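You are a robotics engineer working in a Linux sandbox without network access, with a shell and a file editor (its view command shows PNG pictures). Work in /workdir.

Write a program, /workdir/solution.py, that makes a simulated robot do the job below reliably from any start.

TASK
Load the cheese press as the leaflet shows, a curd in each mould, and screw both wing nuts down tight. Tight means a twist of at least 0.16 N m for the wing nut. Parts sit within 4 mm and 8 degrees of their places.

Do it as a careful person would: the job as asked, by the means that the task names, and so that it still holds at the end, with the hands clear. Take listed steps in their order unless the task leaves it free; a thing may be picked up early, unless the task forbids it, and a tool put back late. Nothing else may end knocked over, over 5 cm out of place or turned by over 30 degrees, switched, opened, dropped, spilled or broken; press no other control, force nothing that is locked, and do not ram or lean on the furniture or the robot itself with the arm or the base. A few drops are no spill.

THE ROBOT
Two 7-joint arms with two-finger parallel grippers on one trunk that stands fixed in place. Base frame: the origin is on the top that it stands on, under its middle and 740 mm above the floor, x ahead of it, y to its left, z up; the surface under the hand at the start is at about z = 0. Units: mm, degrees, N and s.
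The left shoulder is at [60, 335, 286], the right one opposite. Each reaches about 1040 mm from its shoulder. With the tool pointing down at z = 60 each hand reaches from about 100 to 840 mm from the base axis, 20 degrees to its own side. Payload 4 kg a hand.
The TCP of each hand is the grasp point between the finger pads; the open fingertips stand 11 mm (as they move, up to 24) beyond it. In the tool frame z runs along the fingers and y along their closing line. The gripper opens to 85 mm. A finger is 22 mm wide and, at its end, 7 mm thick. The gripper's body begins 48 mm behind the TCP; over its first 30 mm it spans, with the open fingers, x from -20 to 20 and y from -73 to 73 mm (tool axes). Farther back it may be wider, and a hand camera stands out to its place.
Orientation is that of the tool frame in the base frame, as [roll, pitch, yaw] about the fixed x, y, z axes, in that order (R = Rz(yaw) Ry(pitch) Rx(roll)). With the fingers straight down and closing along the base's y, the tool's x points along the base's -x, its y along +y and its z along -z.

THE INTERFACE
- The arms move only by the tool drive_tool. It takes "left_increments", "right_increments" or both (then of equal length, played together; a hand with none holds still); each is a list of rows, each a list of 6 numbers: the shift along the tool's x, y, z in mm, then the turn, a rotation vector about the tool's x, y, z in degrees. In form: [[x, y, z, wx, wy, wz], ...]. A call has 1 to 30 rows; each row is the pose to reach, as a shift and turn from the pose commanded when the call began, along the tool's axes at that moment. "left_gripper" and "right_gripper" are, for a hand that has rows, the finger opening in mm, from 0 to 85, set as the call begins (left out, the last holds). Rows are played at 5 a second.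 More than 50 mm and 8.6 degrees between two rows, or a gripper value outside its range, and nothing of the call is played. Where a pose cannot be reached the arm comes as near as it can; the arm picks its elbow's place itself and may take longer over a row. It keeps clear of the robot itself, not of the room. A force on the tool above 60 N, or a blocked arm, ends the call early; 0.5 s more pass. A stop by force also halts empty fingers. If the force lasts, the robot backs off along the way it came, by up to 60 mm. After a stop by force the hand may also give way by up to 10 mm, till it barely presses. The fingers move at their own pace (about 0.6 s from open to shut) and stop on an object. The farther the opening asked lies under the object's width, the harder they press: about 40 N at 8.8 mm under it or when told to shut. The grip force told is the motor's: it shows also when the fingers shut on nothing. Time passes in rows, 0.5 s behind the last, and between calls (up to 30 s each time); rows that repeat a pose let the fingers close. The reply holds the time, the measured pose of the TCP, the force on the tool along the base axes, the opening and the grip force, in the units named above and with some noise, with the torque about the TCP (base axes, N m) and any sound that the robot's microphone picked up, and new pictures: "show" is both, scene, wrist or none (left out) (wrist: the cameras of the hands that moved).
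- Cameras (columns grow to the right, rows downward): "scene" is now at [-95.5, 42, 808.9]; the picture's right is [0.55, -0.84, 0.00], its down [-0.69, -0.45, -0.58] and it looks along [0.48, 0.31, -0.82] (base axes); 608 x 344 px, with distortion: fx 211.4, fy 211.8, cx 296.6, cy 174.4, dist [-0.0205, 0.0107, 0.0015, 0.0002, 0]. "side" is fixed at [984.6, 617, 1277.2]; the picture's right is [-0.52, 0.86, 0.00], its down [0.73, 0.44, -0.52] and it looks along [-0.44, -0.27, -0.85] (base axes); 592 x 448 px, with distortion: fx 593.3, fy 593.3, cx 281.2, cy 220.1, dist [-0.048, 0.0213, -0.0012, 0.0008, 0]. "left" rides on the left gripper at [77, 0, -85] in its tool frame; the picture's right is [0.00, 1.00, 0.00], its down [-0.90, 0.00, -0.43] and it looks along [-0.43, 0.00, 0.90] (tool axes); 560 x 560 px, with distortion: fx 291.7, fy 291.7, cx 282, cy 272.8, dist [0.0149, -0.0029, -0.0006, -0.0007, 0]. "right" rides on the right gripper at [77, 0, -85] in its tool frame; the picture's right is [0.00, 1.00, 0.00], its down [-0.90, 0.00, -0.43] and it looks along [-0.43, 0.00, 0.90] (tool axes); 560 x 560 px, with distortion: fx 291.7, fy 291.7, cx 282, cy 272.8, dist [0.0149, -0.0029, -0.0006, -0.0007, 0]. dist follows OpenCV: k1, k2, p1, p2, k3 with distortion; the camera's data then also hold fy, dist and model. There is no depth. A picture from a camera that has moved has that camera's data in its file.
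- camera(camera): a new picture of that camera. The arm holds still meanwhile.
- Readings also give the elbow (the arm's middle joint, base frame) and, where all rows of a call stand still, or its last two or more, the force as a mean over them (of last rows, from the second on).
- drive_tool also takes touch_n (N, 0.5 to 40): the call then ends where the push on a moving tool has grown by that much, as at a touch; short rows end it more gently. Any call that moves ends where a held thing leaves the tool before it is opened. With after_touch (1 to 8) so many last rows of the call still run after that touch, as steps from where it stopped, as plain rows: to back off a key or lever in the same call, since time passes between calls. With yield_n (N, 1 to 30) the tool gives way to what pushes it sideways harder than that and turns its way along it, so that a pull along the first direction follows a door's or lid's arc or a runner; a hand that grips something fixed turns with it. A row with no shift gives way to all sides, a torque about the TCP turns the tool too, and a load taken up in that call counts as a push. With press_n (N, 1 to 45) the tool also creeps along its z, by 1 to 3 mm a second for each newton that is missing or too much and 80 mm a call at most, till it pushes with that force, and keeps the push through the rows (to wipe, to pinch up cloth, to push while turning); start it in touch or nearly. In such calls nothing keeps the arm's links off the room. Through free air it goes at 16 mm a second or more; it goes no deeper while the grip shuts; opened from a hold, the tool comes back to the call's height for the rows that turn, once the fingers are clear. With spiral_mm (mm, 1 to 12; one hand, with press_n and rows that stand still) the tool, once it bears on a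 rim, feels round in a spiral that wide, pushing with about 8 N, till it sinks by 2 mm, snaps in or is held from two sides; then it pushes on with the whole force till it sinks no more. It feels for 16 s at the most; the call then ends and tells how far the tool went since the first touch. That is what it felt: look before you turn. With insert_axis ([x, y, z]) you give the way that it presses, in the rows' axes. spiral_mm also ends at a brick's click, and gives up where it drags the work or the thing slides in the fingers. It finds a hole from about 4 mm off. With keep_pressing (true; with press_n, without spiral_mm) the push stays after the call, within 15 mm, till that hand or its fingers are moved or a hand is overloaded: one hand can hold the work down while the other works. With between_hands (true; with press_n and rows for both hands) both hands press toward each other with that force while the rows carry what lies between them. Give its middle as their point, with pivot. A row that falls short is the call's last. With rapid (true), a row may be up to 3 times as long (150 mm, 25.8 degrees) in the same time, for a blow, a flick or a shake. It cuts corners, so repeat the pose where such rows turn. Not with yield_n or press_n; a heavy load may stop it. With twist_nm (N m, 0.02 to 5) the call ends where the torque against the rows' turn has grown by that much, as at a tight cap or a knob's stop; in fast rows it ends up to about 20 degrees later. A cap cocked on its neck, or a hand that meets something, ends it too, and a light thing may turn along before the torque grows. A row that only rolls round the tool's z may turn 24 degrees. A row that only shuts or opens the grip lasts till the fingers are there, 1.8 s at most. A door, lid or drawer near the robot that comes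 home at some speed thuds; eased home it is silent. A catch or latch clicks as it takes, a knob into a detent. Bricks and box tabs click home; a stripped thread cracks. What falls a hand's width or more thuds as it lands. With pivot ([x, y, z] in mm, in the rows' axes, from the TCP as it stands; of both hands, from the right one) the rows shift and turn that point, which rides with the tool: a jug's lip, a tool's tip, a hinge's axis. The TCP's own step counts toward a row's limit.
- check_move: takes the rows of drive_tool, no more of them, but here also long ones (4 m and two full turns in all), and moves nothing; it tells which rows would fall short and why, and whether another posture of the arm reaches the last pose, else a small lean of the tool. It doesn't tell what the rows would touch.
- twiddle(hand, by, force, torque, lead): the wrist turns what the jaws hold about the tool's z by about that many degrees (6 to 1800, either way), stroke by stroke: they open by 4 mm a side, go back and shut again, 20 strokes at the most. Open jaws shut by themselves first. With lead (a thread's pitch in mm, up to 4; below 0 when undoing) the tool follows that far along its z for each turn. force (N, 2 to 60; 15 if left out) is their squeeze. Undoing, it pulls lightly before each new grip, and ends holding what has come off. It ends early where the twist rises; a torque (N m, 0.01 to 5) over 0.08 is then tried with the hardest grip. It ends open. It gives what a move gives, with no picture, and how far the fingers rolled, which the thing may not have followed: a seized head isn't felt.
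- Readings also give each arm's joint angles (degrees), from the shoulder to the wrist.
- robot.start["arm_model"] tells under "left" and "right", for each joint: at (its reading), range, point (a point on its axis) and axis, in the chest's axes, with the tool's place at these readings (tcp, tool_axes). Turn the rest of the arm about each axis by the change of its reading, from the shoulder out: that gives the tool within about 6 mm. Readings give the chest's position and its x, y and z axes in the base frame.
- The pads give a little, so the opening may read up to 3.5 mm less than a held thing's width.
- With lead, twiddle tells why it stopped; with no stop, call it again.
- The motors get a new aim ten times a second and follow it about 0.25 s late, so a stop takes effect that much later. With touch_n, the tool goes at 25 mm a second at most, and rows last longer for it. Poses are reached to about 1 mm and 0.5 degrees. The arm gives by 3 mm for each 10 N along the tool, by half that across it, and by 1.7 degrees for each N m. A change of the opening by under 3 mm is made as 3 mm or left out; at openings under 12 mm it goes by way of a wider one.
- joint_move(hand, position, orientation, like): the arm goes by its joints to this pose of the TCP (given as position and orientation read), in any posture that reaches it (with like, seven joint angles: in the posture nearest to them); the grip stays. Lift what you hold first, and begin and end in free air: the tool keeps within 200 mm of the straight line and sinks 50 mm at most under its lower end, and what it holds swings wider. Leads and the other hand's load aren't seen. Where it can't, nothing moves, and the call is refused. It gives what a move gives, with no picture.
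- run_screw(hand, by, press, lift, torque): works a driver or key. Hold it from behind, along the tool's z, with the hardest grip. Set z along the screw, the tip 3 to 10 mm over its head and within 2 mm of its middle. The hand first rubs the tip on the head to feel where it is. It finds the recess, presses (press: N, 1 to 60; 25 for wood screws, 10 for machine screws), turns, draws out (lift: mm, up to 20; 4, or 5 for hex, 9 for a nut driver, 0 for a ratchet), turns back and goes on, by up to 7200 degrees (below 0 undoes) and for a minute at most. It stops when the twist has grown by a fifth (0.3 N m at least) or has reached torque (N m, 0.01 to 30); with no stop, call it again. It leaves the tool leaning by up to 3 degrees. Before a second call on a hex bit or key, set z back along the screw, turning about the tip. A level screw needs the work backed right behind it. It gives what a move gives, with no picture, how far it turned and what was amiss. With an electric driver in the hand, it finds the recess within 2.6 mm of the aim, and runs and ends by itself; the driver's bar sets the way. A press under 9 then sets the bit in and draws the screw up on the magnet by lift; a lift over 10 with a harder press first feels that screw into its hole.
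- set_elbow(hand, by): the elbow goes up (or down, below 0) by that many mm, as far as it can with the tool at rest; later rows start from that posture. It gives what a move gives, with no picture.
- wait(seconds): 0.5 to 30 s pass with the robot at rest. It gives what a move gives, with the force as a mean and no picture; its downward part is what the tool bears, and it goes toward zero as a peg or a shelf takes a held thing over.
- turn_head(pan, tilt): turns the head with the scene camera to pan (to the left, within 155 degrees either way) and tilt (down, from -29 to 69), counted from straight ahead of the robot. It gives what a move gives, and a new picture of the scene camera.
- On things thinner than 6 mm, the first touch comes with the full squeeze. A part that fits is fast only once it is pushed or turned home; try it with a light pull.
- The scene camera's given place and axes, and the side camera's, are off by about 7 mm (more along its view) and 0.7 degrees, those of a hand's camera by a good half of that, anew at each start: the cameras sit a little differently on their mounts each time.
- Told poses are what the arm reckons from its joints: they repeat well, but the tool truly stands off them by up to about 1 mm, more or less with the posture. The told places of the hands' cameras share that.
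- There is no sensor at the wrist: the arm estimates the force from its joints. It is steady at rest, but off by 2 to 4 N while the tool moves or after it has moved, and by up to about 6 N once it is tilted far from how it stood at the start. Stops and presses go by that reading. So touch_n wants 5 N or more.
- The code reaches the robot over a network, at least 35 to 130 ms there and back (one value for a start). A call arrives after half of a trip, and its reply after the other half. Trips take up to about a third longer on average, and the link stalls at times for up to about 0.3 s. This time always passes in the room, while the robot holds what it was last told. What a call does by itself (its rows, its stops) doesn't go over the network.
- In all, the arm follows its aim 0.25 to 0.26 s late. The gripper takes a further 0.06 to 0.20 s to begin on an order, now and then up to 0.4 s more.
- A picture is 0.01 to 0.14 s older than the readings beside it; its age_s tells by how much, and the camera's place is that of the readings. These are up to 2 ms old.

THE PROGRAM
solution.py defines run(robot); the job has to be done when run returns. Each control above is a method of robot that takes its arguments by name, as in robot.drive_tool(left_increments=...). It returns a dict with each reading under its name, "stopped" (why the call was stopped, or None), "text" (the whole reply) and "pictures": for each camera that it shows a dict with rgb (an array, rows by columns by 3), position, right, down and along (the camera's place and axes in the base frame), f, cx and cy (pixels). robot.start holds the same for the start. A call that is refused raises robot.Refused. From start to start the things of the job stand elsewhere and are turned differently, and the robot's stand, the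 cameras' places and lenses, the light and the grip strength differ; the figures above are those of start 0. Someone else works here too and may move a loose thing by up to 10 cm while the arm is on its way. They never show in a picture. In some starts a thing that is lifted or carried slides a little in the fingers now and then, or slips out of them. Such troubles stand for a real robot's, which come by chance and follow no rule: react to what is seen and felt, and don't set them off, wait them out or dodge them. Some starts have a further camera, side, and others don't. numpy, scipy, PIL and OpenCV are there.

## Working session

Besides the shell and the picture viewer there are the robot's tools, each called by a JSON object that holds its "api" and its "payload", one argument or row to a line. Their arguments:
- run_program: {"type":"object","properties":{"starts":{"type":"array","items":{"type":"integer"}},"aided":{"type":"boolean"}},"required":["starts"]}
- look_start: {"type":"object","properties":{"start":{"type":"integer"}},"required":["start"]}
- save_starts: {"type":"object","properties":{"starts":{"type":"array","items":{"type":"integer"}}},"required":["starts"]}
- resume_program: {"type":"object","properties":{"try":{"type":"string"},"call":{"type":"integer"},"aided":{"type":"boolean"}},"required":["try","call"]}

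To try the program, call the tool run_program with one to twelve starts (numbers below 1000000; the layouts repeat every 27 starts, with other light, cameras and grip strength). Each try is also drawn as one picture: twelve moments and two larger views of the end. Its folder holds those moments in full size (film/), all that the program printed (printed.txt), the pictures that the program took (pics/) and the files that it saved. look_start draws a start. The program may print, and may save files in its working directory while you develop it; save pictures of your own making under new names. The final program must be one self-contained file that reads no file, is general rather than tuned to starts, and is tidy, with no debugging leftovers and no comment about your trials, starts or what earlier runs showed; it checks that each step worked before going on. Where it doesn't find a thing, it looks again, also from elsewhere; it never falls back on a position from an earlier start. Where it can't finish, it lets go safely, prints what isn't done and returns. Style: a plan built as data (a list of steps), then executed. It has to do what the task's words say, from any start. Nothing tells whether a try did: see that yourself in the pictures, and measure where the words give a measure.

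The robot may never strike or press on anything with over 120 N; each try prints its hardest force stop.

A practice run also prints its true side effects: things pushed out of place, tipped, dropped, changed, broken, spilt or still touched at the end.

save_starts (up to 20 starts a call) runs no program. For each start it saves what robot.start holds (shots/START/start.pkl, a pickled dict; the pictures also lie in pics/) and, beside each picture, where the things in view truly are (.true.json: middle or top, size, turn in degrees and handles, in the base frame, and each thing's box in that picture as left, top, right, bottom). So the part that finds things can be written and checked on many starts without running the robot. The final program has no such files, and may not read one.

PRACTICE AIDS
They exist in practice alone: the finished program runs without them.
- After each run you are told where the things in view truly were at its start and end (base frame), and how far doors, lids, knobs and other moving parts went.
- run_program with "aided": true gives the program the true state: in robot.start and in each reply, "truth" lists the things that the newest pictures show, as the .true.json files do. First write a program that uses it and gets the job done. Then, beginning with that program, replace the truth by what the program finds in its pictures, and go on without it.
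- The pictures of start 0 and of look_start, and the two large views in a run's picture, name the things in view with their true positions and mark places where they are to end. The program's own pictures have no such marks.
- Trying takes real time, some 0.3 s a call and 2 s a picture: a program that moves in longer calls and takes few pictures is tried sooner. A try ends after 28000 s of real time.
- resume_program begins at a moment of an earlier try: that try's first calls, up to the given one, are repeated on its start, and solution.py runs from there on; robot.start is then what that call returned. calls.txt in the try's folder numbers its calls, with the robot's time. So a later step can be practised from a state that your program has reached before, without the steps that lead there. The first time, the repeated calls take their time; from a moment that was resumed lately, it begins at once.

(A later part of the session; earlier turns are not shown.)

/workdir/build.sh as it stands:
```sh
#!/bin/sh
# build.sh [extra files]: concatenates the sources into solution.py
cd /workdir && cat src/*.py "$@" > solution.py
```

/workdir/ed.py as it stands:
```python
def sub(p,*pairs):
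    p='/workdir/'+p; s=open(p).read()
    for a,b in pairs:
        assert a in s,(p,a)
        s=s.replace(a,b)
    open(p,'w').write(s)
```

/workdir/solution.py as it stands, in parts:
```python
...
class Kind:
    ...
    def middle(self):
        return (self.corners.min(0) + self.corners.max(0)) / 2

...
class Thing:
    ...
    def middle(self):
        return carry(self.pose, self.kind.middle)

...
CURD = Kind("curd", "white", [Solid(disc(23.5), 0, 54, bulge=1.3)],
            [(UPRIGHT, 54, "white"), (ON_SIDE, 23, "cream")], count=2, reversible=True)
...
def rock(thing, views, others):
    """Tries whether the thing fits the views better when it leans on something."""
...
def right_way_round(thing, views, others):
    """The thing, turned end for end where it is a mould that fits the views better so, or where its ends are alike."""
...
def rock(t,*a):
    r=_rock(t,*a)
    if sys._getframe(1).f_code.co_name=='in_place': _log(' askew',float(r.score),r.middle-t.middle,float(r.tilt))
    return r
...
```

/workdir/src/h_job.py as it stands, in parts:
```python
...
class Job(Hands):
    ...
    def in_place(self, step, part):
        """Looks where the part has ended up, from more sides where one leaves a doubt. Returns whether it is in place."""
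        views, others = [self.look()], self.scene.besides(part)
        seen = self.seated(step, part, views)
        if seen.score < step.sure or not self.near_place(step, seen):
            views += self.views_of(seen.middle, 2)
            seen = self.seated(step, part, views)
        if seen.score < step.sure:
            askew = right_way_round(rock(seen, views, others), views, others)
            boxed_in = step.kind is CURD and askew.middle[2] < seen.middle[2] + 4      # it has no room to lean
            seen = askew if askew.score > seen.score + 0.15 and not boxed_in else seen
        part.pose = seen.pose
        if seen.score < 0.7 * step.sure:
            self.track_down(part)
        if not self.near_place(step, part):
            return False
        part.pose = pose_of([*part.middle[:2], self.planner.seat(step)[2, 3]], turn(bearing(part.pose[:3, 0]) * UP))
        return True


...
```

{"api": "run_program", "payload": {
  "starts": [2020,162,163,164,165,166,167,168],
  "aided": true
}}

```text
start 2020: the program ran to its end; ended at 540 s after 369 calls; force stops 0; side effects: none; picture: runs/051_start2020/film.png
truly, at the start (base frame, mm): cheese press base middle [248.0, -103.0, 109.0], turned -83.0 degrees; whey tray middle [212.0, 154.0, 10.0], turned -168.0 degrees; pressing bar middle [324.0, -476.0, 10.0], turned 99.0 degrees; cheese mould middle [237.0, 276.0, 35.0], turned 148.0 degrees; fresh curd middle [478.0, 322.0, 27.0], turned -73.0 degrees; cheese follower middle [489.0, 55.0, 22.0], turned -165.0 degrees; coil spring middle [413.0, -163.0, 20.0], turned 122.0 degrees; thick washer middle [413.0, -396.0, 12.0], turned 148.0 degrees; cheese mould middle [364.0, 352.0, 35.0], turned 84.0 degrees; fresh curd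 middle [580.0, 136.0, 27.0], turned -60.0 degrees; cheese follower middle [412.0, -11.0, 22.0], turned 68.0 degrees; coil spring middle [509.0, -571.0, 20.0], turned 86.0 degrees; thick washer middle [366.0, -284.0, 4.0], turned 71.0 degrees; wing nut middle [488.0, -229.0, 10.0], turned -111.0 degrees; wing nut middle [210.0, -341.0, 10.0], turned 54.0 degrees; leaflet middle [678.0, -445.0, 133.0], turned -79.0 degrees
truly, at the end (base frame, mm): cheese press base middle [247.0, -103.0, 109.0], turned -83.0 degrees; whey tray middle [247.0, -102.0, 45.0], turned -83.0 degrees; pressing bar middle [324.0, -476.0, 10.0], turned 99.0 degrees; cheese mould middle [252.0, -141.0, 74.0], turned -1.0 degrees; fresh curd middle [244.0, -63.0, 70.0], turned -143.0 degrees; cheese follower middle [243.0, -62.0, 119.0], turned -150.0 degrees; coil spring middle [413.0, -163.0, 20.0], turned 122.0 degrees; thick washer middle [413.0, -396.0, 12.0], turned 148.0 degrees; cheese mould middle [243.0, -62.0, 74.0], turned 23.0 degrees; fresh curd middle [252.0, -141.0, 70.0], turned -108.0 degrees; cheese follower middle [252.0, -141.0, 119.0], turned 44.0 degrees; coil spring middle [509.0, -571.0, 20.0], turned 86.0 degrees; thick washer middle [366.0, -284.0, 4.0], turned 71.0 degrees; wing nut middle [488.0, -229.0, 10.0], turned -111.0 degrees; wing nut middle [210.0, -341.0, 10.0], turned 54.0 degrees; peg board middle [402.0, -429.0, 12.0], turned -70.0 degrees
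fit the first curd: it slipped out of the fingers
fit the first curd: injected
fit the second curd: injected
The press is loaded and both wing nuts are tight.

start 162: the program ran to its end; ended at 542 s after 332 calls; force stops 0; side effects: none; picture: runs/051_start162/film.png
truly, at the start (base frame, mm): cheese press base middle [289.0, 248.0, 109.0], turned -82.0 degrees; whey tray middle [184.0, 608.0, 10.0], turned 105.0 degrees; pressing bar middle [280.0, -46.0, 10.0], turned -79.0 degrees; cheese mould middle [161.0, 226.0, 35.0], turned -164.0 degrees; fresh curd middle [296.0, 631.0, 27.0], turned -3.0 degrees; cheese follower middle [558.0, 432.0, 22.0], turned -135.0 degrees; coil spring middle [374.0, 78.0, 20.0], turned 10.0 degrees; thick washer middle [429.0, 92.0, 4.0], turned 111.0 degrees; cheese mould middle [371.0, 733.0, 35.0], turned 138.0 degrees; fresh curd middle [581.0, 591.0, 27.0], turned -85.0 degrees; cheese follower middle [447.0, 259.0, 22.0], turned 43.0 degrees; coil spring middle [381.0, 343.0, 20.0], turned -25.0 degrees; thick washer middle [120.0, 140.0, 4.0], turned 52.0 degrees; wing nut middle [108.0, 36.0, 10.0], turned -127.0 degrees; wing nut middle [374.0, -210.0, 10.0], turned 133.0 degrees; slate board middle [408.0, 560.0, 4.0], turned -81.0 degrees
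truly, at the end (base frame, mm): cheese press base middle [289.0, 248.0, 109.0], turned -82.0 degrees; whey tray middle [289.0, 248.0, 45.0], turned -82.0 degrees; pressing bar middle [280.0, -46.0, 10.0], turned -79.0 degrees; cheese mould middle [283.0, 287.0, 74.0], turned 168.0 degrees; fresh curd middle [284.0, 287.0, 70.0], turned -66.0 degrees; cheese follower middle [294.0, 208.0, 119.0], turned -175.0 degrees; coil spring middle [374.0, 78.0, 20.0], turned 10.0 degrees; thick washer middle [429.0, 92.0, 4.0], turned 111.0 degrees; cheese mould middle [294.0, 208.0, 74.0], turned 54.0 degrees; fresh curd middle [295.0, 208.0, 70.0], turned -136.0 degrees; cheese follower middle [283.0, 287.0, 119.0], turned 91.0 degrees; coil spring middle [381.0, 343.0, 20.0], turned -25.0 degrees; thick washer middle [120.0, 140.0, 4.0], turned 52.0 degrees; wing nut middle [108.0, 36.0, 10.0], turned -127.0 degrees; wing nut middle [374.0, -210.0, 10.0], turned 133.0 degrees; slate board middle [408.0, 560.0, 4.0], turned -81.0 degrees
fit the second mould: it slipped out of the fingers
fit the first curd: injected
fit the first follower: injected
The press is loaded and both wing nuts are tight.

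start 163: the program ran to its end; ended at 481 s after 282 calls; force stops 0; side effects: none; picture: runs/051_start163/film.png
truly, at the start (base frame, mm): cheese press base middle [315.0, -86.0, 109.0], turned -99.0 degrees; whey tray middle [134.0, 163.0, 10.0], turned -109.0 degrees; pressing bar middle [226.0, -404.0, 10.0], turned -99.0 degrees; cheese mould middle [285.0, 444.0, 35.0], turned 37.0 degrees; fresh curd middle [413.0, 177.0, 27.0], turned -156.0 degrees; cheese follower middle [406.0, 434.0, 22.0], turned -20.0 degrees; coil spring middle [358.0, -315.0, 20.0], turned -120.0 degrees; thick washer middle [148.0, -190.0, 4.0], turned -13.0 degrees; cheese mould middle [456.0, -1.0, 35.0], turned 14.0 degrees; fresh curd middle [531.0, -89.0, 27.0], turned 27.0 degrees; cheese follower middle [613.0, 6.0, 22.0], turned 99.0 degrees; coil spring middle [276.0, -525.0, 9.0], turned -29.0 degrees; thick washer middle [162.0, -258.0, 4.0], turned 14.0 degrees; wing nut middle [419.0, -305.0, 10.0], turned -133.0 degrees; wing nut middle [419.0, -221.0, 10.0], turned -111.0 degrees; slate board middle [519.0, 194.0, 4.0], turned -98.0 degrees
truly, at the end (base frame, mm): cheese press base middle [315.0, -86.0, 109.0], turned -99.0 degrees; whey tray middle [316.0, -87.0, 45.0], turned -98.0 degrees; pressing bar middle [226.0, -404.0, 10.0], turned -99.0 degrees; cheese mould middle [322.0, -47.0, 74.0], turned -43.0 degrees; fresh curd middle [321.0, -47.0, 70.0], turned -162.0 degrees; cheese follower middle [322.0, -46.0, 119.0], turned -86.0 degrees; coil spring middle [358.0, -315.0, 20.0], turned -120.0 degrees; thick washer middle [148.0, -190.0, 4.0], turned -13.0 degrees; cheese mould middle [310.0, -126.0, 74.0], turned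 -11.0 degrees; fresh curd middle [310.0, -126.0, 70.0], turned 7.0 degrees; cheese follower middle [310.0, -126.0, 119.0], turned 108.0 degrees; coil spring middle [276.0, -525.0, 9.0], turned -29.0 degrees; thick washer middle [162.0, -258.0, 4.0], turned 14.0 degrees; wing nut middle [419.0, -305.0, 10.0], turned -133.0 degrees; wing nut middle [419.0, -221.0, 10.0], turned -111.0 degrees; peg board middle [300.0, -387.0, 12.0], turned -98.0 degrees
fit the second curd: injected
The press is loaded and both wing nuts are tight.

start 164: the program ran to its end; ended at 750 s after 462 calls; force stops 0; side effects: none; picture: runs/051_start164/film.png
truly, at the start (base frame, mm): cheese press base middle [344.0, -106.0, 109.0], turned -179.0 degrees; whey tray middle [213.0, 117.0, 10.0], turned -154.0 degrees; pressing bar middle [263.0, -373.0, 10.0], turned -87.0 degrees; cheese mould middle [213.0, 497.0, 35.0], turned 67.0 degrees; fresh curd middle [524.0, 427.0, 27.0], turned -5.0 degrees; cheese follower middle [166.0, 281.0, 22.0], turned 78.0 degrees; coil spring middle [305.0, -250.0, 20.0], turned -173.0 degrees; thick washer middle [442.0, -278.0, 4.0], turned 115.0 degrees; cheese mould middle [668.0, 225.0, 35.0], turned -88.0 degrees; fresh curd middle [330.0, 381.0, 27.0], turned 74.0 degrees; cheese follower middle [285.0, 285.0, 22.0], turned -157.0 degrees; coil spring middle [405.0, -502.0, 20.0], turned -106.0 degrees; thick washer middle [325.0, -458.0, 4.0], turned 104.0 degrees; wing nut middle [466.0, -209.0, 10.0], turned -6.0 degrees; wing nut middle [464.0, -359.0, 10.0], turned 120.0 degrees; slate board middle [475.0, 286.0, 4.0], turned -86.0 degrees
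truly, at the end (base frame, mm): cheese press base middle [344.0, -106.0, 109.0], turned -179.0 degrees; whey tray middle [343.0, -106.0, 45.0], turned -180.0 degrees; pressing bar middle [263.0, -373.0, 10.0], turned -87.0 degrees; cheese mould middle [383.0, -106.0, 74.0], turned -136.0 degrees; fresh curd middle [303.0, -107.0, 70.0], turned -81.0 degrees; cheese follower middle [383.0, -106.0, 119.0], turned 8.0 degrees; coil spring middle [305.0, -250.0, 20.0], turned -173.0 degrees; thick washer middle [442.0, -278.0, 4.0], turned 115.0 degrees; cheese mould middle [303.0, -107.0, 74.0], turned -140.0 degrees; fresh curd middle [384.0, -105.0, 70.0], turned 9.0 degrees; cheese follower middle [303.0, -107.0, 119.0], turned -176.0 degrees; coil spring middle [405.0, -502.0, 20.0], turned -106.0 degrees; thick washer middle [325.0, -458.0, 4.0], turned 104.0 degrees; wing nut middle [466.0, -209.0, 10.0], turned -6.0 degrees; wing nut middle [464.0, -359.0, 10.0], turned 120.0 degrees; peg board middle [374.0, -327.0, 12.0], turned -86.0 degrees
fit the second mould: the mould is not where it was
fit the second curd: it does not sit at its place
fit the second curd: it lies otherwise than was thought
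fit the second curd: it lies otherwise than was thought
fit the second curd: it lies otherwise than was thought
fit the second curd: the fingers did not get hold of it
fit the first follower: injected
fit the second follower: injected
The press is loaded and both wing nuts are tight.

start 165: the program ran to its end; ended at 609 s after 374 calls; force stops 0; side effects: none; picture: runs/051_start165/film.png
truly, at the start (base frame, mm): cheese press base middle [318.0, 122.0, 109.0], turned 77.0 degrees; whey tray middle [281.0, 419.0, 10.0], turned -92.0 degrees; pressing bar middle [254.0, -272.0, 10.0], turned 85.0 degrees; cheese mould middle [322.0, 632.0, 35.0], turned -84.0 degrees; fresh curd middle [161.0, 350.0, 27.0], turned 154.0 degrees; cheese follower middle [514.0, 206.0, 22.0], turned 15.0 degrees; coil spring middle [120.0, -111.0, 20.0], turned -51.0 degrees; thick washer middle [57.0, -92.0, 4.0], turned 3.0 degrees; cheese mould middle [387.0, 482.0, 35.0], turned -109.0 degrees; fresh curd middle [591.0, 444.0, 27.0], turned -145.0 degrees; cheese follower middle [381.0, 367.0, 22.0], turned -68.0 degrees; coil spring middle [400.0, -290.0, 20.0], turned -137.0 degrees; thick washer middle [88.0, -7.0, 4.0], turned -122.0 degrees; wing nut middle [457.0, 119.0, 10.0], turned 62.0 degrees; wing nut middle [248.0, -72.0, 10.0], turned -101.0 degrees; slate board middle [486.0, 433.0, 4.0], turned -90.0 degrees
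truly, at the end (base frame, mm): cheese press base middle [318.0, 122.0, 109.0], turned 77.0 degrees; whey tray middle [318.0, 122.0, 45.0], turned -102.0 degrees; pressing bar middle [254.0, -272.0, 10.0], turned 85.0 degrees; cheese mould middle [327.0, 160.0, 74.0], turned -163.0 degrees; fresh curd middle [328.0, 160.0, 70.0], turned 135.0 degrees; cheese follower middle [309.0, 82.0, 119.0], turned -18.0 degrees; coil spring middle [120.0, -111.0, 20.0], turned -51.0 degrees; thick washer middle [57.0, -92.0, 4.0], turned 3.0 degrees; cheese mould middle [309.0, 82.0, 74.0], turned 177.0 degrees; fresh curd middle [308.0, 82.0, 70.0], turned 158.0 degrees; cheese follower middle [327.0, 160.0, 119.0], turned -112.0 degrees; coil spring middle [400.0, -290.0, 20.0], turned -137.0 degrees; thick washer middle [88.0, -7.0, 4.0], turned -122.0 degrees; wing nut middle [457.0, 119.0, 10.0], turned 62.0 degrees; wing nut middle [248.0, -72.0, 10.0], turned -101.0 degrees; slate board middle [486.0, 433.0, 4.0], turned -90.0 degrees
fit the first follower: injected
The press is loaded and both wing nuts are tight.

start 166: the program ran to its end; ended at 533 s after 332 calls; force stops 0; side effects: none; picture: runs/051_start166/film.png
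truly, at the start (base frame, mm): cheese press base middle [285.0, 55.0, 109.0], turned -101.0 degrees; whey tray middle [283.0, 457.0, 10.0], turned 81.0 degrees; pressing bar middle [31.0, -127.0, 10.0], turned 178.0 degrees; cheese mould middle [429.0, 431.0, 35.0], turned 39.0 degrees; fresh curd middle [466.0, 105.0, 27.0], turned -57.0 degrees; cheese follower middle [572.0, 59.0, 22.0], turned 172.0 degrees; coil spring middle [167.0, 58.0, 20.0], turned -8.0 degrees; thick washer middle [289.0, -423.0, 4.0], turned 92.0 degrees; cheese mould middle [370.0, 272.0, 35.0], turned -105.0 degrees; fresh curd middle [281.0, 308.0, 27.0], turned 42.0 degrees; cheese follower middle [432.0, -8.0, 22.0], turned 139.0 degrees; coil spring middle [292.0, -274.0, 20.0], turned 33.0 degrees; thick washer middle [250.0, -210.0, 8.0], turned -119.0 degrees; wing nut middle [367.0, -95.0, 10.0], turned -111.0 degrees; wing nut middle [329.0, -160.0, 10.0], turned 39.0 degrees; slate board middle [506.0, 308.0, 4.0], turned -103.0 degrees
truly, at the end (base frame, mm): cheese press base middle [285.0, 55.0, 109.0], turned -101.0 degrees; whey tray middle [285.0, 55.0, 45.0], turned 79.0 degrees; pressing bar middle [31.0, -127.0, 10.0], turned 178.0 degrees; cheese mould middle [292.0, 95.0, 74.0], turned -20.0 degrees; fresh curd middle [278.0, 15.0, 70.0], turned -81.0 degrees; cheese follower middle [292.0, 95.0, 119.0], turned -161.0 degrees; coil spring middle [167.0, 58.0, 20.0], turned -8.0 degrees; thick washer middle [289.0, -423.0, 4.0], turned 92.0 degrees; cheese mould middle [278.0, 16.0, 74.0], turned -131.0 degrees; fresh curd middle [293.0, 96.0, 70.0], turned 32.0 degrees; cheese follower middle [278.0, 16.0, 119.0], turned 151.0 degrees; coil spring middle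 [292.0, -274.0, 20.0], turned 33.0 degrees; thick washer middle [250.0, -210.0, 8.0], turned -119.0 degrees; wing nut middle [367.0, -95.0, 10.0], turned -111.0 degrees; wing nut middle [329.0, -160.0, 10.0], turned 39.0 degrees; leaflet middle [479.0, -314.0, 133.0], turned -99.0 degrees
fit the tray: the whey tray is not where it was
fit the second curd: injected
fit the first follower: injected
The press is loaded and both wing nuts are tight.

start 167: the program ran to its end; ended at 504 s after 308 calls; force stops 0; side effects: none; picture: runs/051_start167/film.png
truly, at the start (base frame, mm): cheese press base middle [550.0, -134.0, 109.0], turned 91.0 degrees; whey tray middle [202.0, -196.0, 10.0], turned 145.0 degrees; pressing bar middle [793.0, -164.0, 10.0], turned 7.0 degrees; cheese mould middle [17.0, 112.0, 35.0], turned -109.0 degrees; fresh curd middle [253.0, 108.0, 35.0], turned 131.0 degrees; cheese follower middle [422.0, 0.0, 22.0], turned -22.0 degrees; coil spring middle [396.0, -168.0, 20.0], turned 105.0 degrees; thick washer middle [698.0, -26.0, 12.0], turned -54.0 degrees; cheese mould middle [128.0, 19.0, 35.0], turned 28.0 degrees; fresh curd middle [438.0, 257.0, 27.0], turned -38.0 degrees; cheese follower middle [492.0, 150.0, 22.0], turned 129.0 degrees; coil spring middle [784.0, -95.0, 20.0], turned 9.0 degrees; thick washer middle [708.0, -261.0, 4.0], turned -103.0 degrees; wing nut middle [796.0, 20.0, 10.0], turned 8.0 degrees; wing nut middle [994.0, -93.0, 10.0], turned -88.0 degrees; slate board middle [201.0, 123.0, 4.0], turned -4.0 degrees
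truly, at the end (base frame, mm): cheese press base middle [551.0, -135.0, 109.0], turned 92.0 degrees; whey tray middle [550.0, -135.0, 45.0], turned -88.0 degrees; pressing bar middle [793.0, -164.0, 10.0], turned 7.0 degrees; cheese mould middle [552.0, -174.0, 74.0], turned 2.0 degrees; fresh curd middle [548.0, -96.0, 70.0], turned 86.0 degrees; cheese follower middle [549.0, -96.0, 119.0], turned -22.0 degrees; coil spring middle [396.0, -168.0, 20.0], turned 105.0 degrees; thick washer middle [698.0, -26.0, 12.0], turned -54.0 degrees; cheese mould middle [549.0, -95.0, 74.0], turned -25.0 degrees; fresh curd middle [552.0, -175.0, 70.0], turned -76.0 degrees; cheese follower middle [552.0, -174.0, 119.0], turned 116.0 degrees; coil spring middle [784.0, -95.0, 20.0], turned 9.0 degrees; thick washer middle [708.0, -261.0, 4.0], turned -103.0 degrees; wing nut middle [796.0, 20.0, 10.0], turned 8.0 degrees; wing nut middle [994.0, -93.0, 10.0], turned -88.0 degrees
fit the first curd: injected
fit the second follower: injected
The press is loaded and both wing nuts are tight.

start 168: the program ran to its end; ended at 538 s after 328 calls; force stops 0; side effects: none; picture: runs/051_start168/film.png
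truly, at the start (base frame, mm): cheese press base middle [318.0, -13.0, 109.0], turned -91.0 degrees; whey tray middle [282.0, 394.0, 10.0], turned -95.0 degrees; pressing bar middle [150.0, -352.0, 10.0], turned 89.0 degrees; cheese mould middle [584.0, 213.0, 35.0], turned 169.0 degrees; fresh curd middle [540.0, 79.0, 27.0], turned -25.0 degrees; cheese follower middle [406.0, 304.0, 22.0], turned -34.0 degrees; coil spring middle [218.0, -466.0, 20.0], turned 77.0 degrees; thick washer middle [340.0, -311.0, 12.0], turned 174.0 degrees; cheese mould middle [200.0, 188.0, 35.0], turned 10.0 degrees; fresh curd middle [446.0, 448.0, 27.0], turned 3.0 degrees; cheese follower middle [457.0, -10.0, 22.0], turned 33.0 degrees; coil spring middle [156.0, -169.0, 20.0], turned 113.0 degrees; thick washer middle [224.0, -183.0, 4.0], turned 159.0 degrees; wing nut middle [507.0, -81.0, 10.0], turned -177.0 degrees; wing nut middle [479.0, -158.0, 10.0], turned 145.0 degrees; slate board middle [495.0, 253.0, 4.0], turned -92.0 degrees
truly, at the end (base frame, mm): cheese press base middle [318.0, -13.0, 109.0], turned -91.0 degrees; whey tray middle [319.0, -12.0, 45.0], turned -90.0 degrees; pressing bar middle [150.0, -352.0, 10.0], turned 89.0 degrees; cheese mould middle [318.0, -51.0, 74.0], turned 124.0 degrees; fresh curd middle [317.0, -50.0, 70.0], turned -17.0 degrees; cheese follower middle [319.0, 29.0, 119.0], turned -44.0 degrees; coil spring middle [218.0, -466.0, 20.0], turned 77.0 degrees; thick washer middle [340.0, -311.0, 12.0], turned 174.0 degrees; cheese mould middle [319.0, 28.0, 74.0], turned -16.0 degrees; fresh curd middle [320.0, 28.0, 70.0], turned -64.0 degrees; cheese follower middle [318.0, -51.0, 119.0], turned 42.0 degrees; coil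 spring middle [156.0, -169.0, 20.0], turned 113.0 degrees; thick washer middle [224.0, -183.0, 4.0], turned 159.0 degrees; wing nut middle [507.0, -81.0, 10.0], turned -177.0 degrees; wing nut middle [479.0, -158.0, 10.0], turned 145.0 degrees; leaflet middle [546.0, -445.0, 133.0], turned -95.0 degrees
fit the first follower: injected
The press is loaded and both wing nuts are tight.
```

```bash
cd /workdir && awk '/=====.*second curd/{p=1} /=====.*first follower/{p=0} p' runs/051_start164/log.txt | cut -c1-170 | head -50; echo; awk '/=====.*first curd/{p=1} /=====.*second curd/{p=0} p' runs/051_start2020/log.txt | cut -c1-150 | head -12; grep -h -A5 "INJECT offset" runs/051_*/log.txt | grep -E "INJECT|seated|lower" | cut -c1-90
```

```text
[187 p39 322s] ===== fit the second curd
[187 p39 322s] plan left [329.8 380.2  27. ] tilt 0 hl [ 37.9 -12. ] final hl [-23.8 -12. ] 1.04
[191 p40 329s]  refine curd 0.81 [-0.4  0.3  0. ] tilt 0.00 err [-0.5 -0.5  0. ] ttilt 0
[193 p41 331s]  refine curd 0.80 [-0.1 -0.5 -0. ] tilt 0.00 err [-0.7 -1.  -0. ] ttilt 0
[198 p41 338s]   stop stopped in row 5 (left hand): the held thing left the tool; the comman z [64.2, 349.5]
[202 p41 342s]  picked w 43.90 F 1.40 strain 18.80
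[210 p42 354s]  hold 0.12 0.49 0.20 0.00 d [1.5 0.3 7.1] rot [-0.  0. -0.] err [-1.   0.7 -1. ] ttilt 0
[210 p42 354s]  press True 0.89/2.69 0.90/2.74 0.66/0.66 mould d [-0.2 -0.1] err [-0.  -0.5  0. ] ttilt 0
[213 p43 357s]  hold 0.49 0.48 0.45 0.00 d [-0.2  0.   0. ] rot [-0.  0. -0.] err [-1.3  0.5 -1.2] ttilt 0
[213 p43 357s]  press True 0.92/3.07 0.92/3.11 0.67/0.67 mould d [-0.  -0.1] err [-0.  -0.6  0. ] ttilt 0
[213 p43 357s]  INJECT offset [-3.2  3.8  0. ]
[217 p43 364s]   stop stopped in row 12 (left hand): the force on the tool changed by as muc z [162.9, 349.5]
[219 p43 368s]   stop stopped in row 10 (left hand): the force on the tool changed by as muc z [155.1, 349.5]
[221 p43 372s]  lower {'slowly': 10} 0.00 F [1.0, -1.3, 1.8]
[225 p44 376s]  press True 0.92/3.37 0.92/3.40 press base d [0.1 0.1] err [-1.  -0.6  0. ] ttilt 0 dyaw -0.3
[225 p44 376s]  seated 1 0.05 [ 0.4 -0.8  0. ] err [ -6.5   2.8 -54. ] ttilt 23
[232 p46 384s]  press True 0.96/3.56 0.96/3.57 press base d [0.2 0. ] err [-0.8 -0.6  0. ] ttilt 0 dyaw -0.3
[232 p46 384s]  seated 3 0.07 [-0.2 -0.6 -0. ] err [ -6.9   3.1 -54. ] ttilt 23
[232 p46 384s]  askew 0.21 [-8.8  4.3  4.5] 19.51
[247 p49 414s]  search curd 3 160 (array([ 388.4, -109.5,  124.6]), 21, np.float64(0.76), np.float64(0.76), 'err [-0.6  0.5  0.6] ttilt 23')
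[247 p49 414s] PRINT fit the second curd: it does not sit at its place
[247 p49 414s] ===== fit the second curd
[247 p49 414s] plan right [ 388.4 -109.5  124.6] tilt 21 hl [-28.8   2.5] final hl [-17.5  24. ] 0.25
[255 p50 435s]  refine curd 0.55 [ 1.9 -7.2  0. ] tilt 16.20 err [ 1.3 -6.8  0.6] ttilt 23
[255 p50 435s] PRINT fit the second curd: it lies otherwise than was thought
[255 p50 435s] ===== fit the second curd
[255 p50 435s] plan left [ 388.2 -116.7  124.9] tilt 22 hl [10.   2.1] final hl [-5. 24.] 0.24
[263 p51 453s]  refine curd 0.70 [-1.7  1.  -0.8] tilt 24.71 err [-2.5 -5.7  0.1] ttilt 23
[265 p52 455s]  refine curd 0.61 [-4.3  4.8  0.3] tilt 31.79 err [-6.1 -2.9  0. ] ttilt 23
[265 p52 455s] PRINT fit the second curd: it lies otherwise than was thought
[265 p52 455s] ===== fit the second curd
[265 p52 455s] plan left [ 384.  -111.8  124.3] tilt 31 hl [-14.3  -7.1] final hl [-12.8  24. ] 1.01
[268 p53 457s]  refine curd 0.77 [1.2 1.1 0.8] tilt 29.79 err [-3.8 -0.7  1.2] ttilt 23
[270 p54 459s]  refine curd 0.83 [5.  3.5 1.2] tilt 24.49 err [1.4 2.7 2.6] ttilt 23
[270 p54 459s] PRINT fit the second curd: it lies otherwise than was thought
[270 p54 459s] ===== fit the second curd
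[270 p54 459s] plan right [ 390.8 -107.9  126.6] tilt 23 hl [-42.2   0.9] final hl [-27.1  24. ] 0.25
[278 p55 477s]  refine curd 0.79 [-0.8 -2.1  0.8] tilt 20.96 err [ 0.9 -0.   3.4] ttilt 23
[280 p56 479s]  refine curd 0.78 [1.4 1.2 0.4] tilt 21.17 err [3.3 0.7 4.2] ttilt 23
[287 p56 488s]   stop stopped in row 5 (right hand): the held thing left the tool; the comma z [350.3, 164.3]
[309 p56 513s] PRINT fit the second curd: the fingers did not get hold of it
[318 p58 525s]  search curd 2 160 (array([ 384.6, -106.5,   70. ]), 0, np.float64(0.78), np.float64(1.0), 'err [-0.4 -0.5  0. ] ttilt 0')
[318 p58 525s] ===== fit the second curd
[319 p59 525s]  press True 0.94/3.73 0.94/3.74 press base d [-0.2 -0.2] err [-1.  -0.8  0. ] ttilt 0 dyaw -0.3
[319 p59 525s]  seated 1 0.67 [ 2.8 -0.2 -0. ] err [-0.2 -0.6  0. ] ttilt 0

[154 p36 258s] ===== fit the first curd
[154 p36 258s] plan left [580.4 136.3  27. ] tilt 0 hl [111.3  -0. ] final hl [62.8 -0. ] 0.59
[158 p37 265s]  refine curd 0.81 [-0.7 -0.2 -0. ] tilt 0.00 err [-0.2  0.   0. ] ttilt 0
[160 p38 266s]  refine curd 0.83 [ 0.2  0.  -0. ] tilt 0.00 err [-0.1  0.   0. ] ttilt 0
[165 p38 273s]   stop stopped in row 5 (left hand): the held thing left the tool; the comman z [62.7, 350.5]
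[168 p38 276s]  picked w 43.90 F 0.90 strain 6.30
[179 p38 288s] PRINT fit the first curd: it slipped out of the fingers
[220 p38 331s] ===== fit the first curd
[229 p40 344s]  search curd 2 160 (array([574. , 135.1,  26.9]), 1, np.float64(0.91), 0.77, 'err [-0.   0.1 -0.1] ttilt 0')
[229 p40 344s] plan left [574.  135.1  27. ] tilt 0 hl [110.2  -0. ] final hl [60.8 -0. ] 0.59
[233 p41 354s]  refine curd 0.86 [-0.2 -0.2 -0. ] tilt 0.00 err [-0.2 -0.2 -0. ] ttilt 0
[235 p42 356s]  refine curd 0.84 [ 0.1 -0.2 -0. ] tilt 0.00 err [-0.1 -0.4 -0. ] ttilt 0
[223 p49 370s]  INJECT offset [-1.9  3.8  0. ]
[228 p49 379s]  lower {'slowly': 10} 0.00 F [-0.6, -0.6, 2.2]
[232 p50 383s]  seated 1 0.66 [ 1.7 -0.9 -0. ] err [ 0.2 -0.1 -0. ] ttilt 0
[232 p50 383s] ===== fit the first follower
[163 p37 283s]  INJECT offset [ 4.2 -0.6  0. ]
[166 p37 290s]  lower {'slowly': 10} 0.00 F [0.5, 1.0, 1.0]
[170 p38 295s]  seated 1 0.68 [ 0.2  0.5 -0. ] err [ 0.9  0.3 -0. ] ttilt 0
[179 p38 310s]  INJECT offset [-1.4 -3.8  0. ]
[183 p38 318s]  lower {'slowly': 10} 0.00 F [1.4, -0.3, -0.2]
[187 p39 322s]  seated 1 0.56 [-0.  -0.8 -0. ] err [-0.7  0.  -0. ] ttilt 0
[213 p43 357s]  INJECT offset [-3.2  3.8  0. ]
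[221 p43 372s]  lower {'slowly': 10} 0.00 F [1.0, -1.3, 1.8]
[225 p44 376s]  seated 1 0.05 [ 0.4 -0.8  0. ] err [ -6.5   2.8 -54. ] ttilt 23
[225 p61 385s]  INJECT offset [-2.7  2.1  0. ]
[230 p61 393s]  lower {'slowly': 10} 0.00 F [1.8, 0.3, -0.9]
[234 p62 397s]  seated 1 0.65 [-1.5  1.6 -0. ] err [ 0.5 -0.2 -0. ] ttilt 0
[262 p65 442s]  INJECT offset [ 2.1 -3.1  0. ]
[264 p65 448s]  lower {'slowly': 10} 0.00 F [-2.7, -1.7, -1.7]
[268 p66 453s]  seated 1 0.65 [ 1.  -0.5 -0. ] err [ 0.  -0.9 -0. ] ttilt 0
[268 p66 453s] ===== fit the first follower
[174 p39 302s]  INJECT offset [ 0.4 -4.   0. ]
[179 p39 310s]  lower {'slowly': 10} 0.00 F [0.4, 0.7, -0.2]
[183 p40 314s]  seated 1 0.69 [ 1.  -1.2 -0. ] err [ 0.6 -0.6 -0. ] ttilt 0
[198 p40 337s]  INJECT offset [-3.7  1.2  0. ]
[205 p40 349s]  lower {'slowly': 10} 0.00 F [-0.4, -0.2, -0.4]
[209 p41 353s]  seated 1 0.61 [-0.6 -1.2 -0. ] err [-0.6 -0.1 -0. ] ttilt 0
[209 p41 353s] ===== fit the first follower
[166 p39 280s]  INJECT offset [ 4.5 -0.7  0. ]
[168 p39 286s]  lower {'slowly': 10} 0.00 F [-2.6, 0.1, 0.7]
[172 p40 290s]  seated 1 0.66 [ 2.3 -1.6 -0. ] err [ 0.1 -0.  -0. ] ttilt 0
[206 p44 340s]  INJECT offset [ 3.3 -3.   0. ]
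[209 p44 347s]  lower {'slowly': 10} 0.00 F [1.0, 0.9, -0.5]
[213 p45 351s]  seated 1 0.64 [ 0.7  0.4 -0. ] err [-1.  -0.8 -0. ] ttilt 0
[213 p45 351s] ===== fit the first follower
```

```bash
cd /workdir && python3 - <<'E'
from ed import sub
sub('src/h_job.py',('''        if seen.score < step.sure:
            askew = right_way_round(rock(seen, views, others), views, others)
            boxed_in = step.kind is CURD and askew.middle[2] < seen.middle[2] + 4      # it has no room to lean
            seen = askew if askew.score > seen.score + 0.15 and not boxed_in else seen
''','''        if seen.score < step.sure and step.kind is not CURD:        # in its mould a curd has no room to lean
            askew = right_way_round(rock(seen, views, others), views, others)
            seen = askew if askew.score > seen.score + 0.15 else seen
'''))
E
./build.sh && python3 -c "import solution" && awk 'length>130{print FNR": "length}' solution.py; rm -rf src_052 && cp -r src src_052 && cp solution.py final_052.py && diff final_048.py final_052.py
```

```text
999a1000,1016
> def curd_in(mould, views, others):
>     """A curd, fitted to the views as if it lay in the mould. That counts for less where the mould's rim doesn't show."""
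>     curd, mould = Thing(CURD, shifted(mould.pose, 4 * UP)), replace(mould)
>     fit([curd], views, others, on_level(3, 10))
>     fit([mould], views, (), on_level(1.5, FIXED), (4, 3, 2))
>     return replace(curd, score=curd.score * min(1, mould.score / 0.7))
> 
> 
> def curd_on(mould, views, others):
>     """A curd, fitted to the views as if it had caught on the mould's rim."""
>     tries = [Thing(CURD, pose_of(mould.pose[:3, 3] + 66 * UP, turn(tilt))) for tilt in 14 * level(np.arange(0, 360, 45))]
>     for curd in tries:
>         fit([curd], views, others, LOOSE, (8, 5, 3, 2))
>         curd.look = curd.score
>     return max(tries, key=merit)
> 
> 
1194a1212,1215
>         if kind is CURD:
>             curds = [way(mould, views, others) for mould in self.of(MOULD) for way in (curd_in, curd_on)]
>             known = [other for other in others if other.kind is CURD]
>             found += [curd for curd in curds if merit(curd) > LEAST_MERIT and clash(curd, known) < 4.5]
2316a2338,2341
>         for part in self.scene.loose(step.kind):        # a part that got away may have fallen into its place
>             if step.kind is not NUT and self.near_place(step, part) and self.in_place(step, part):
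>                 self.scene.placed[step.name] = part
>                 return True
2362a2388,2389
>         if step.kind is CURD:
>             return curd_in(self.scene.placed[step.onto], views, self.scene.besides(part))
2379c2406
<         if seen.score < step.sure:
---
>         if seen.score < step.sure and step.kind is not CURD:        # in its mould a curd has no room to lean
2381,2382c2408
<             boxed_in = step.kind is CURD and askew.middle[2] < seen.middle[2] + 4      # it has no room to lean
<             seen = askew if askew.score > seen.score + 0.15 and not boxed_in else seen
---
>             seen = askew if askew.score > seen.score + 0.15 else seen
```

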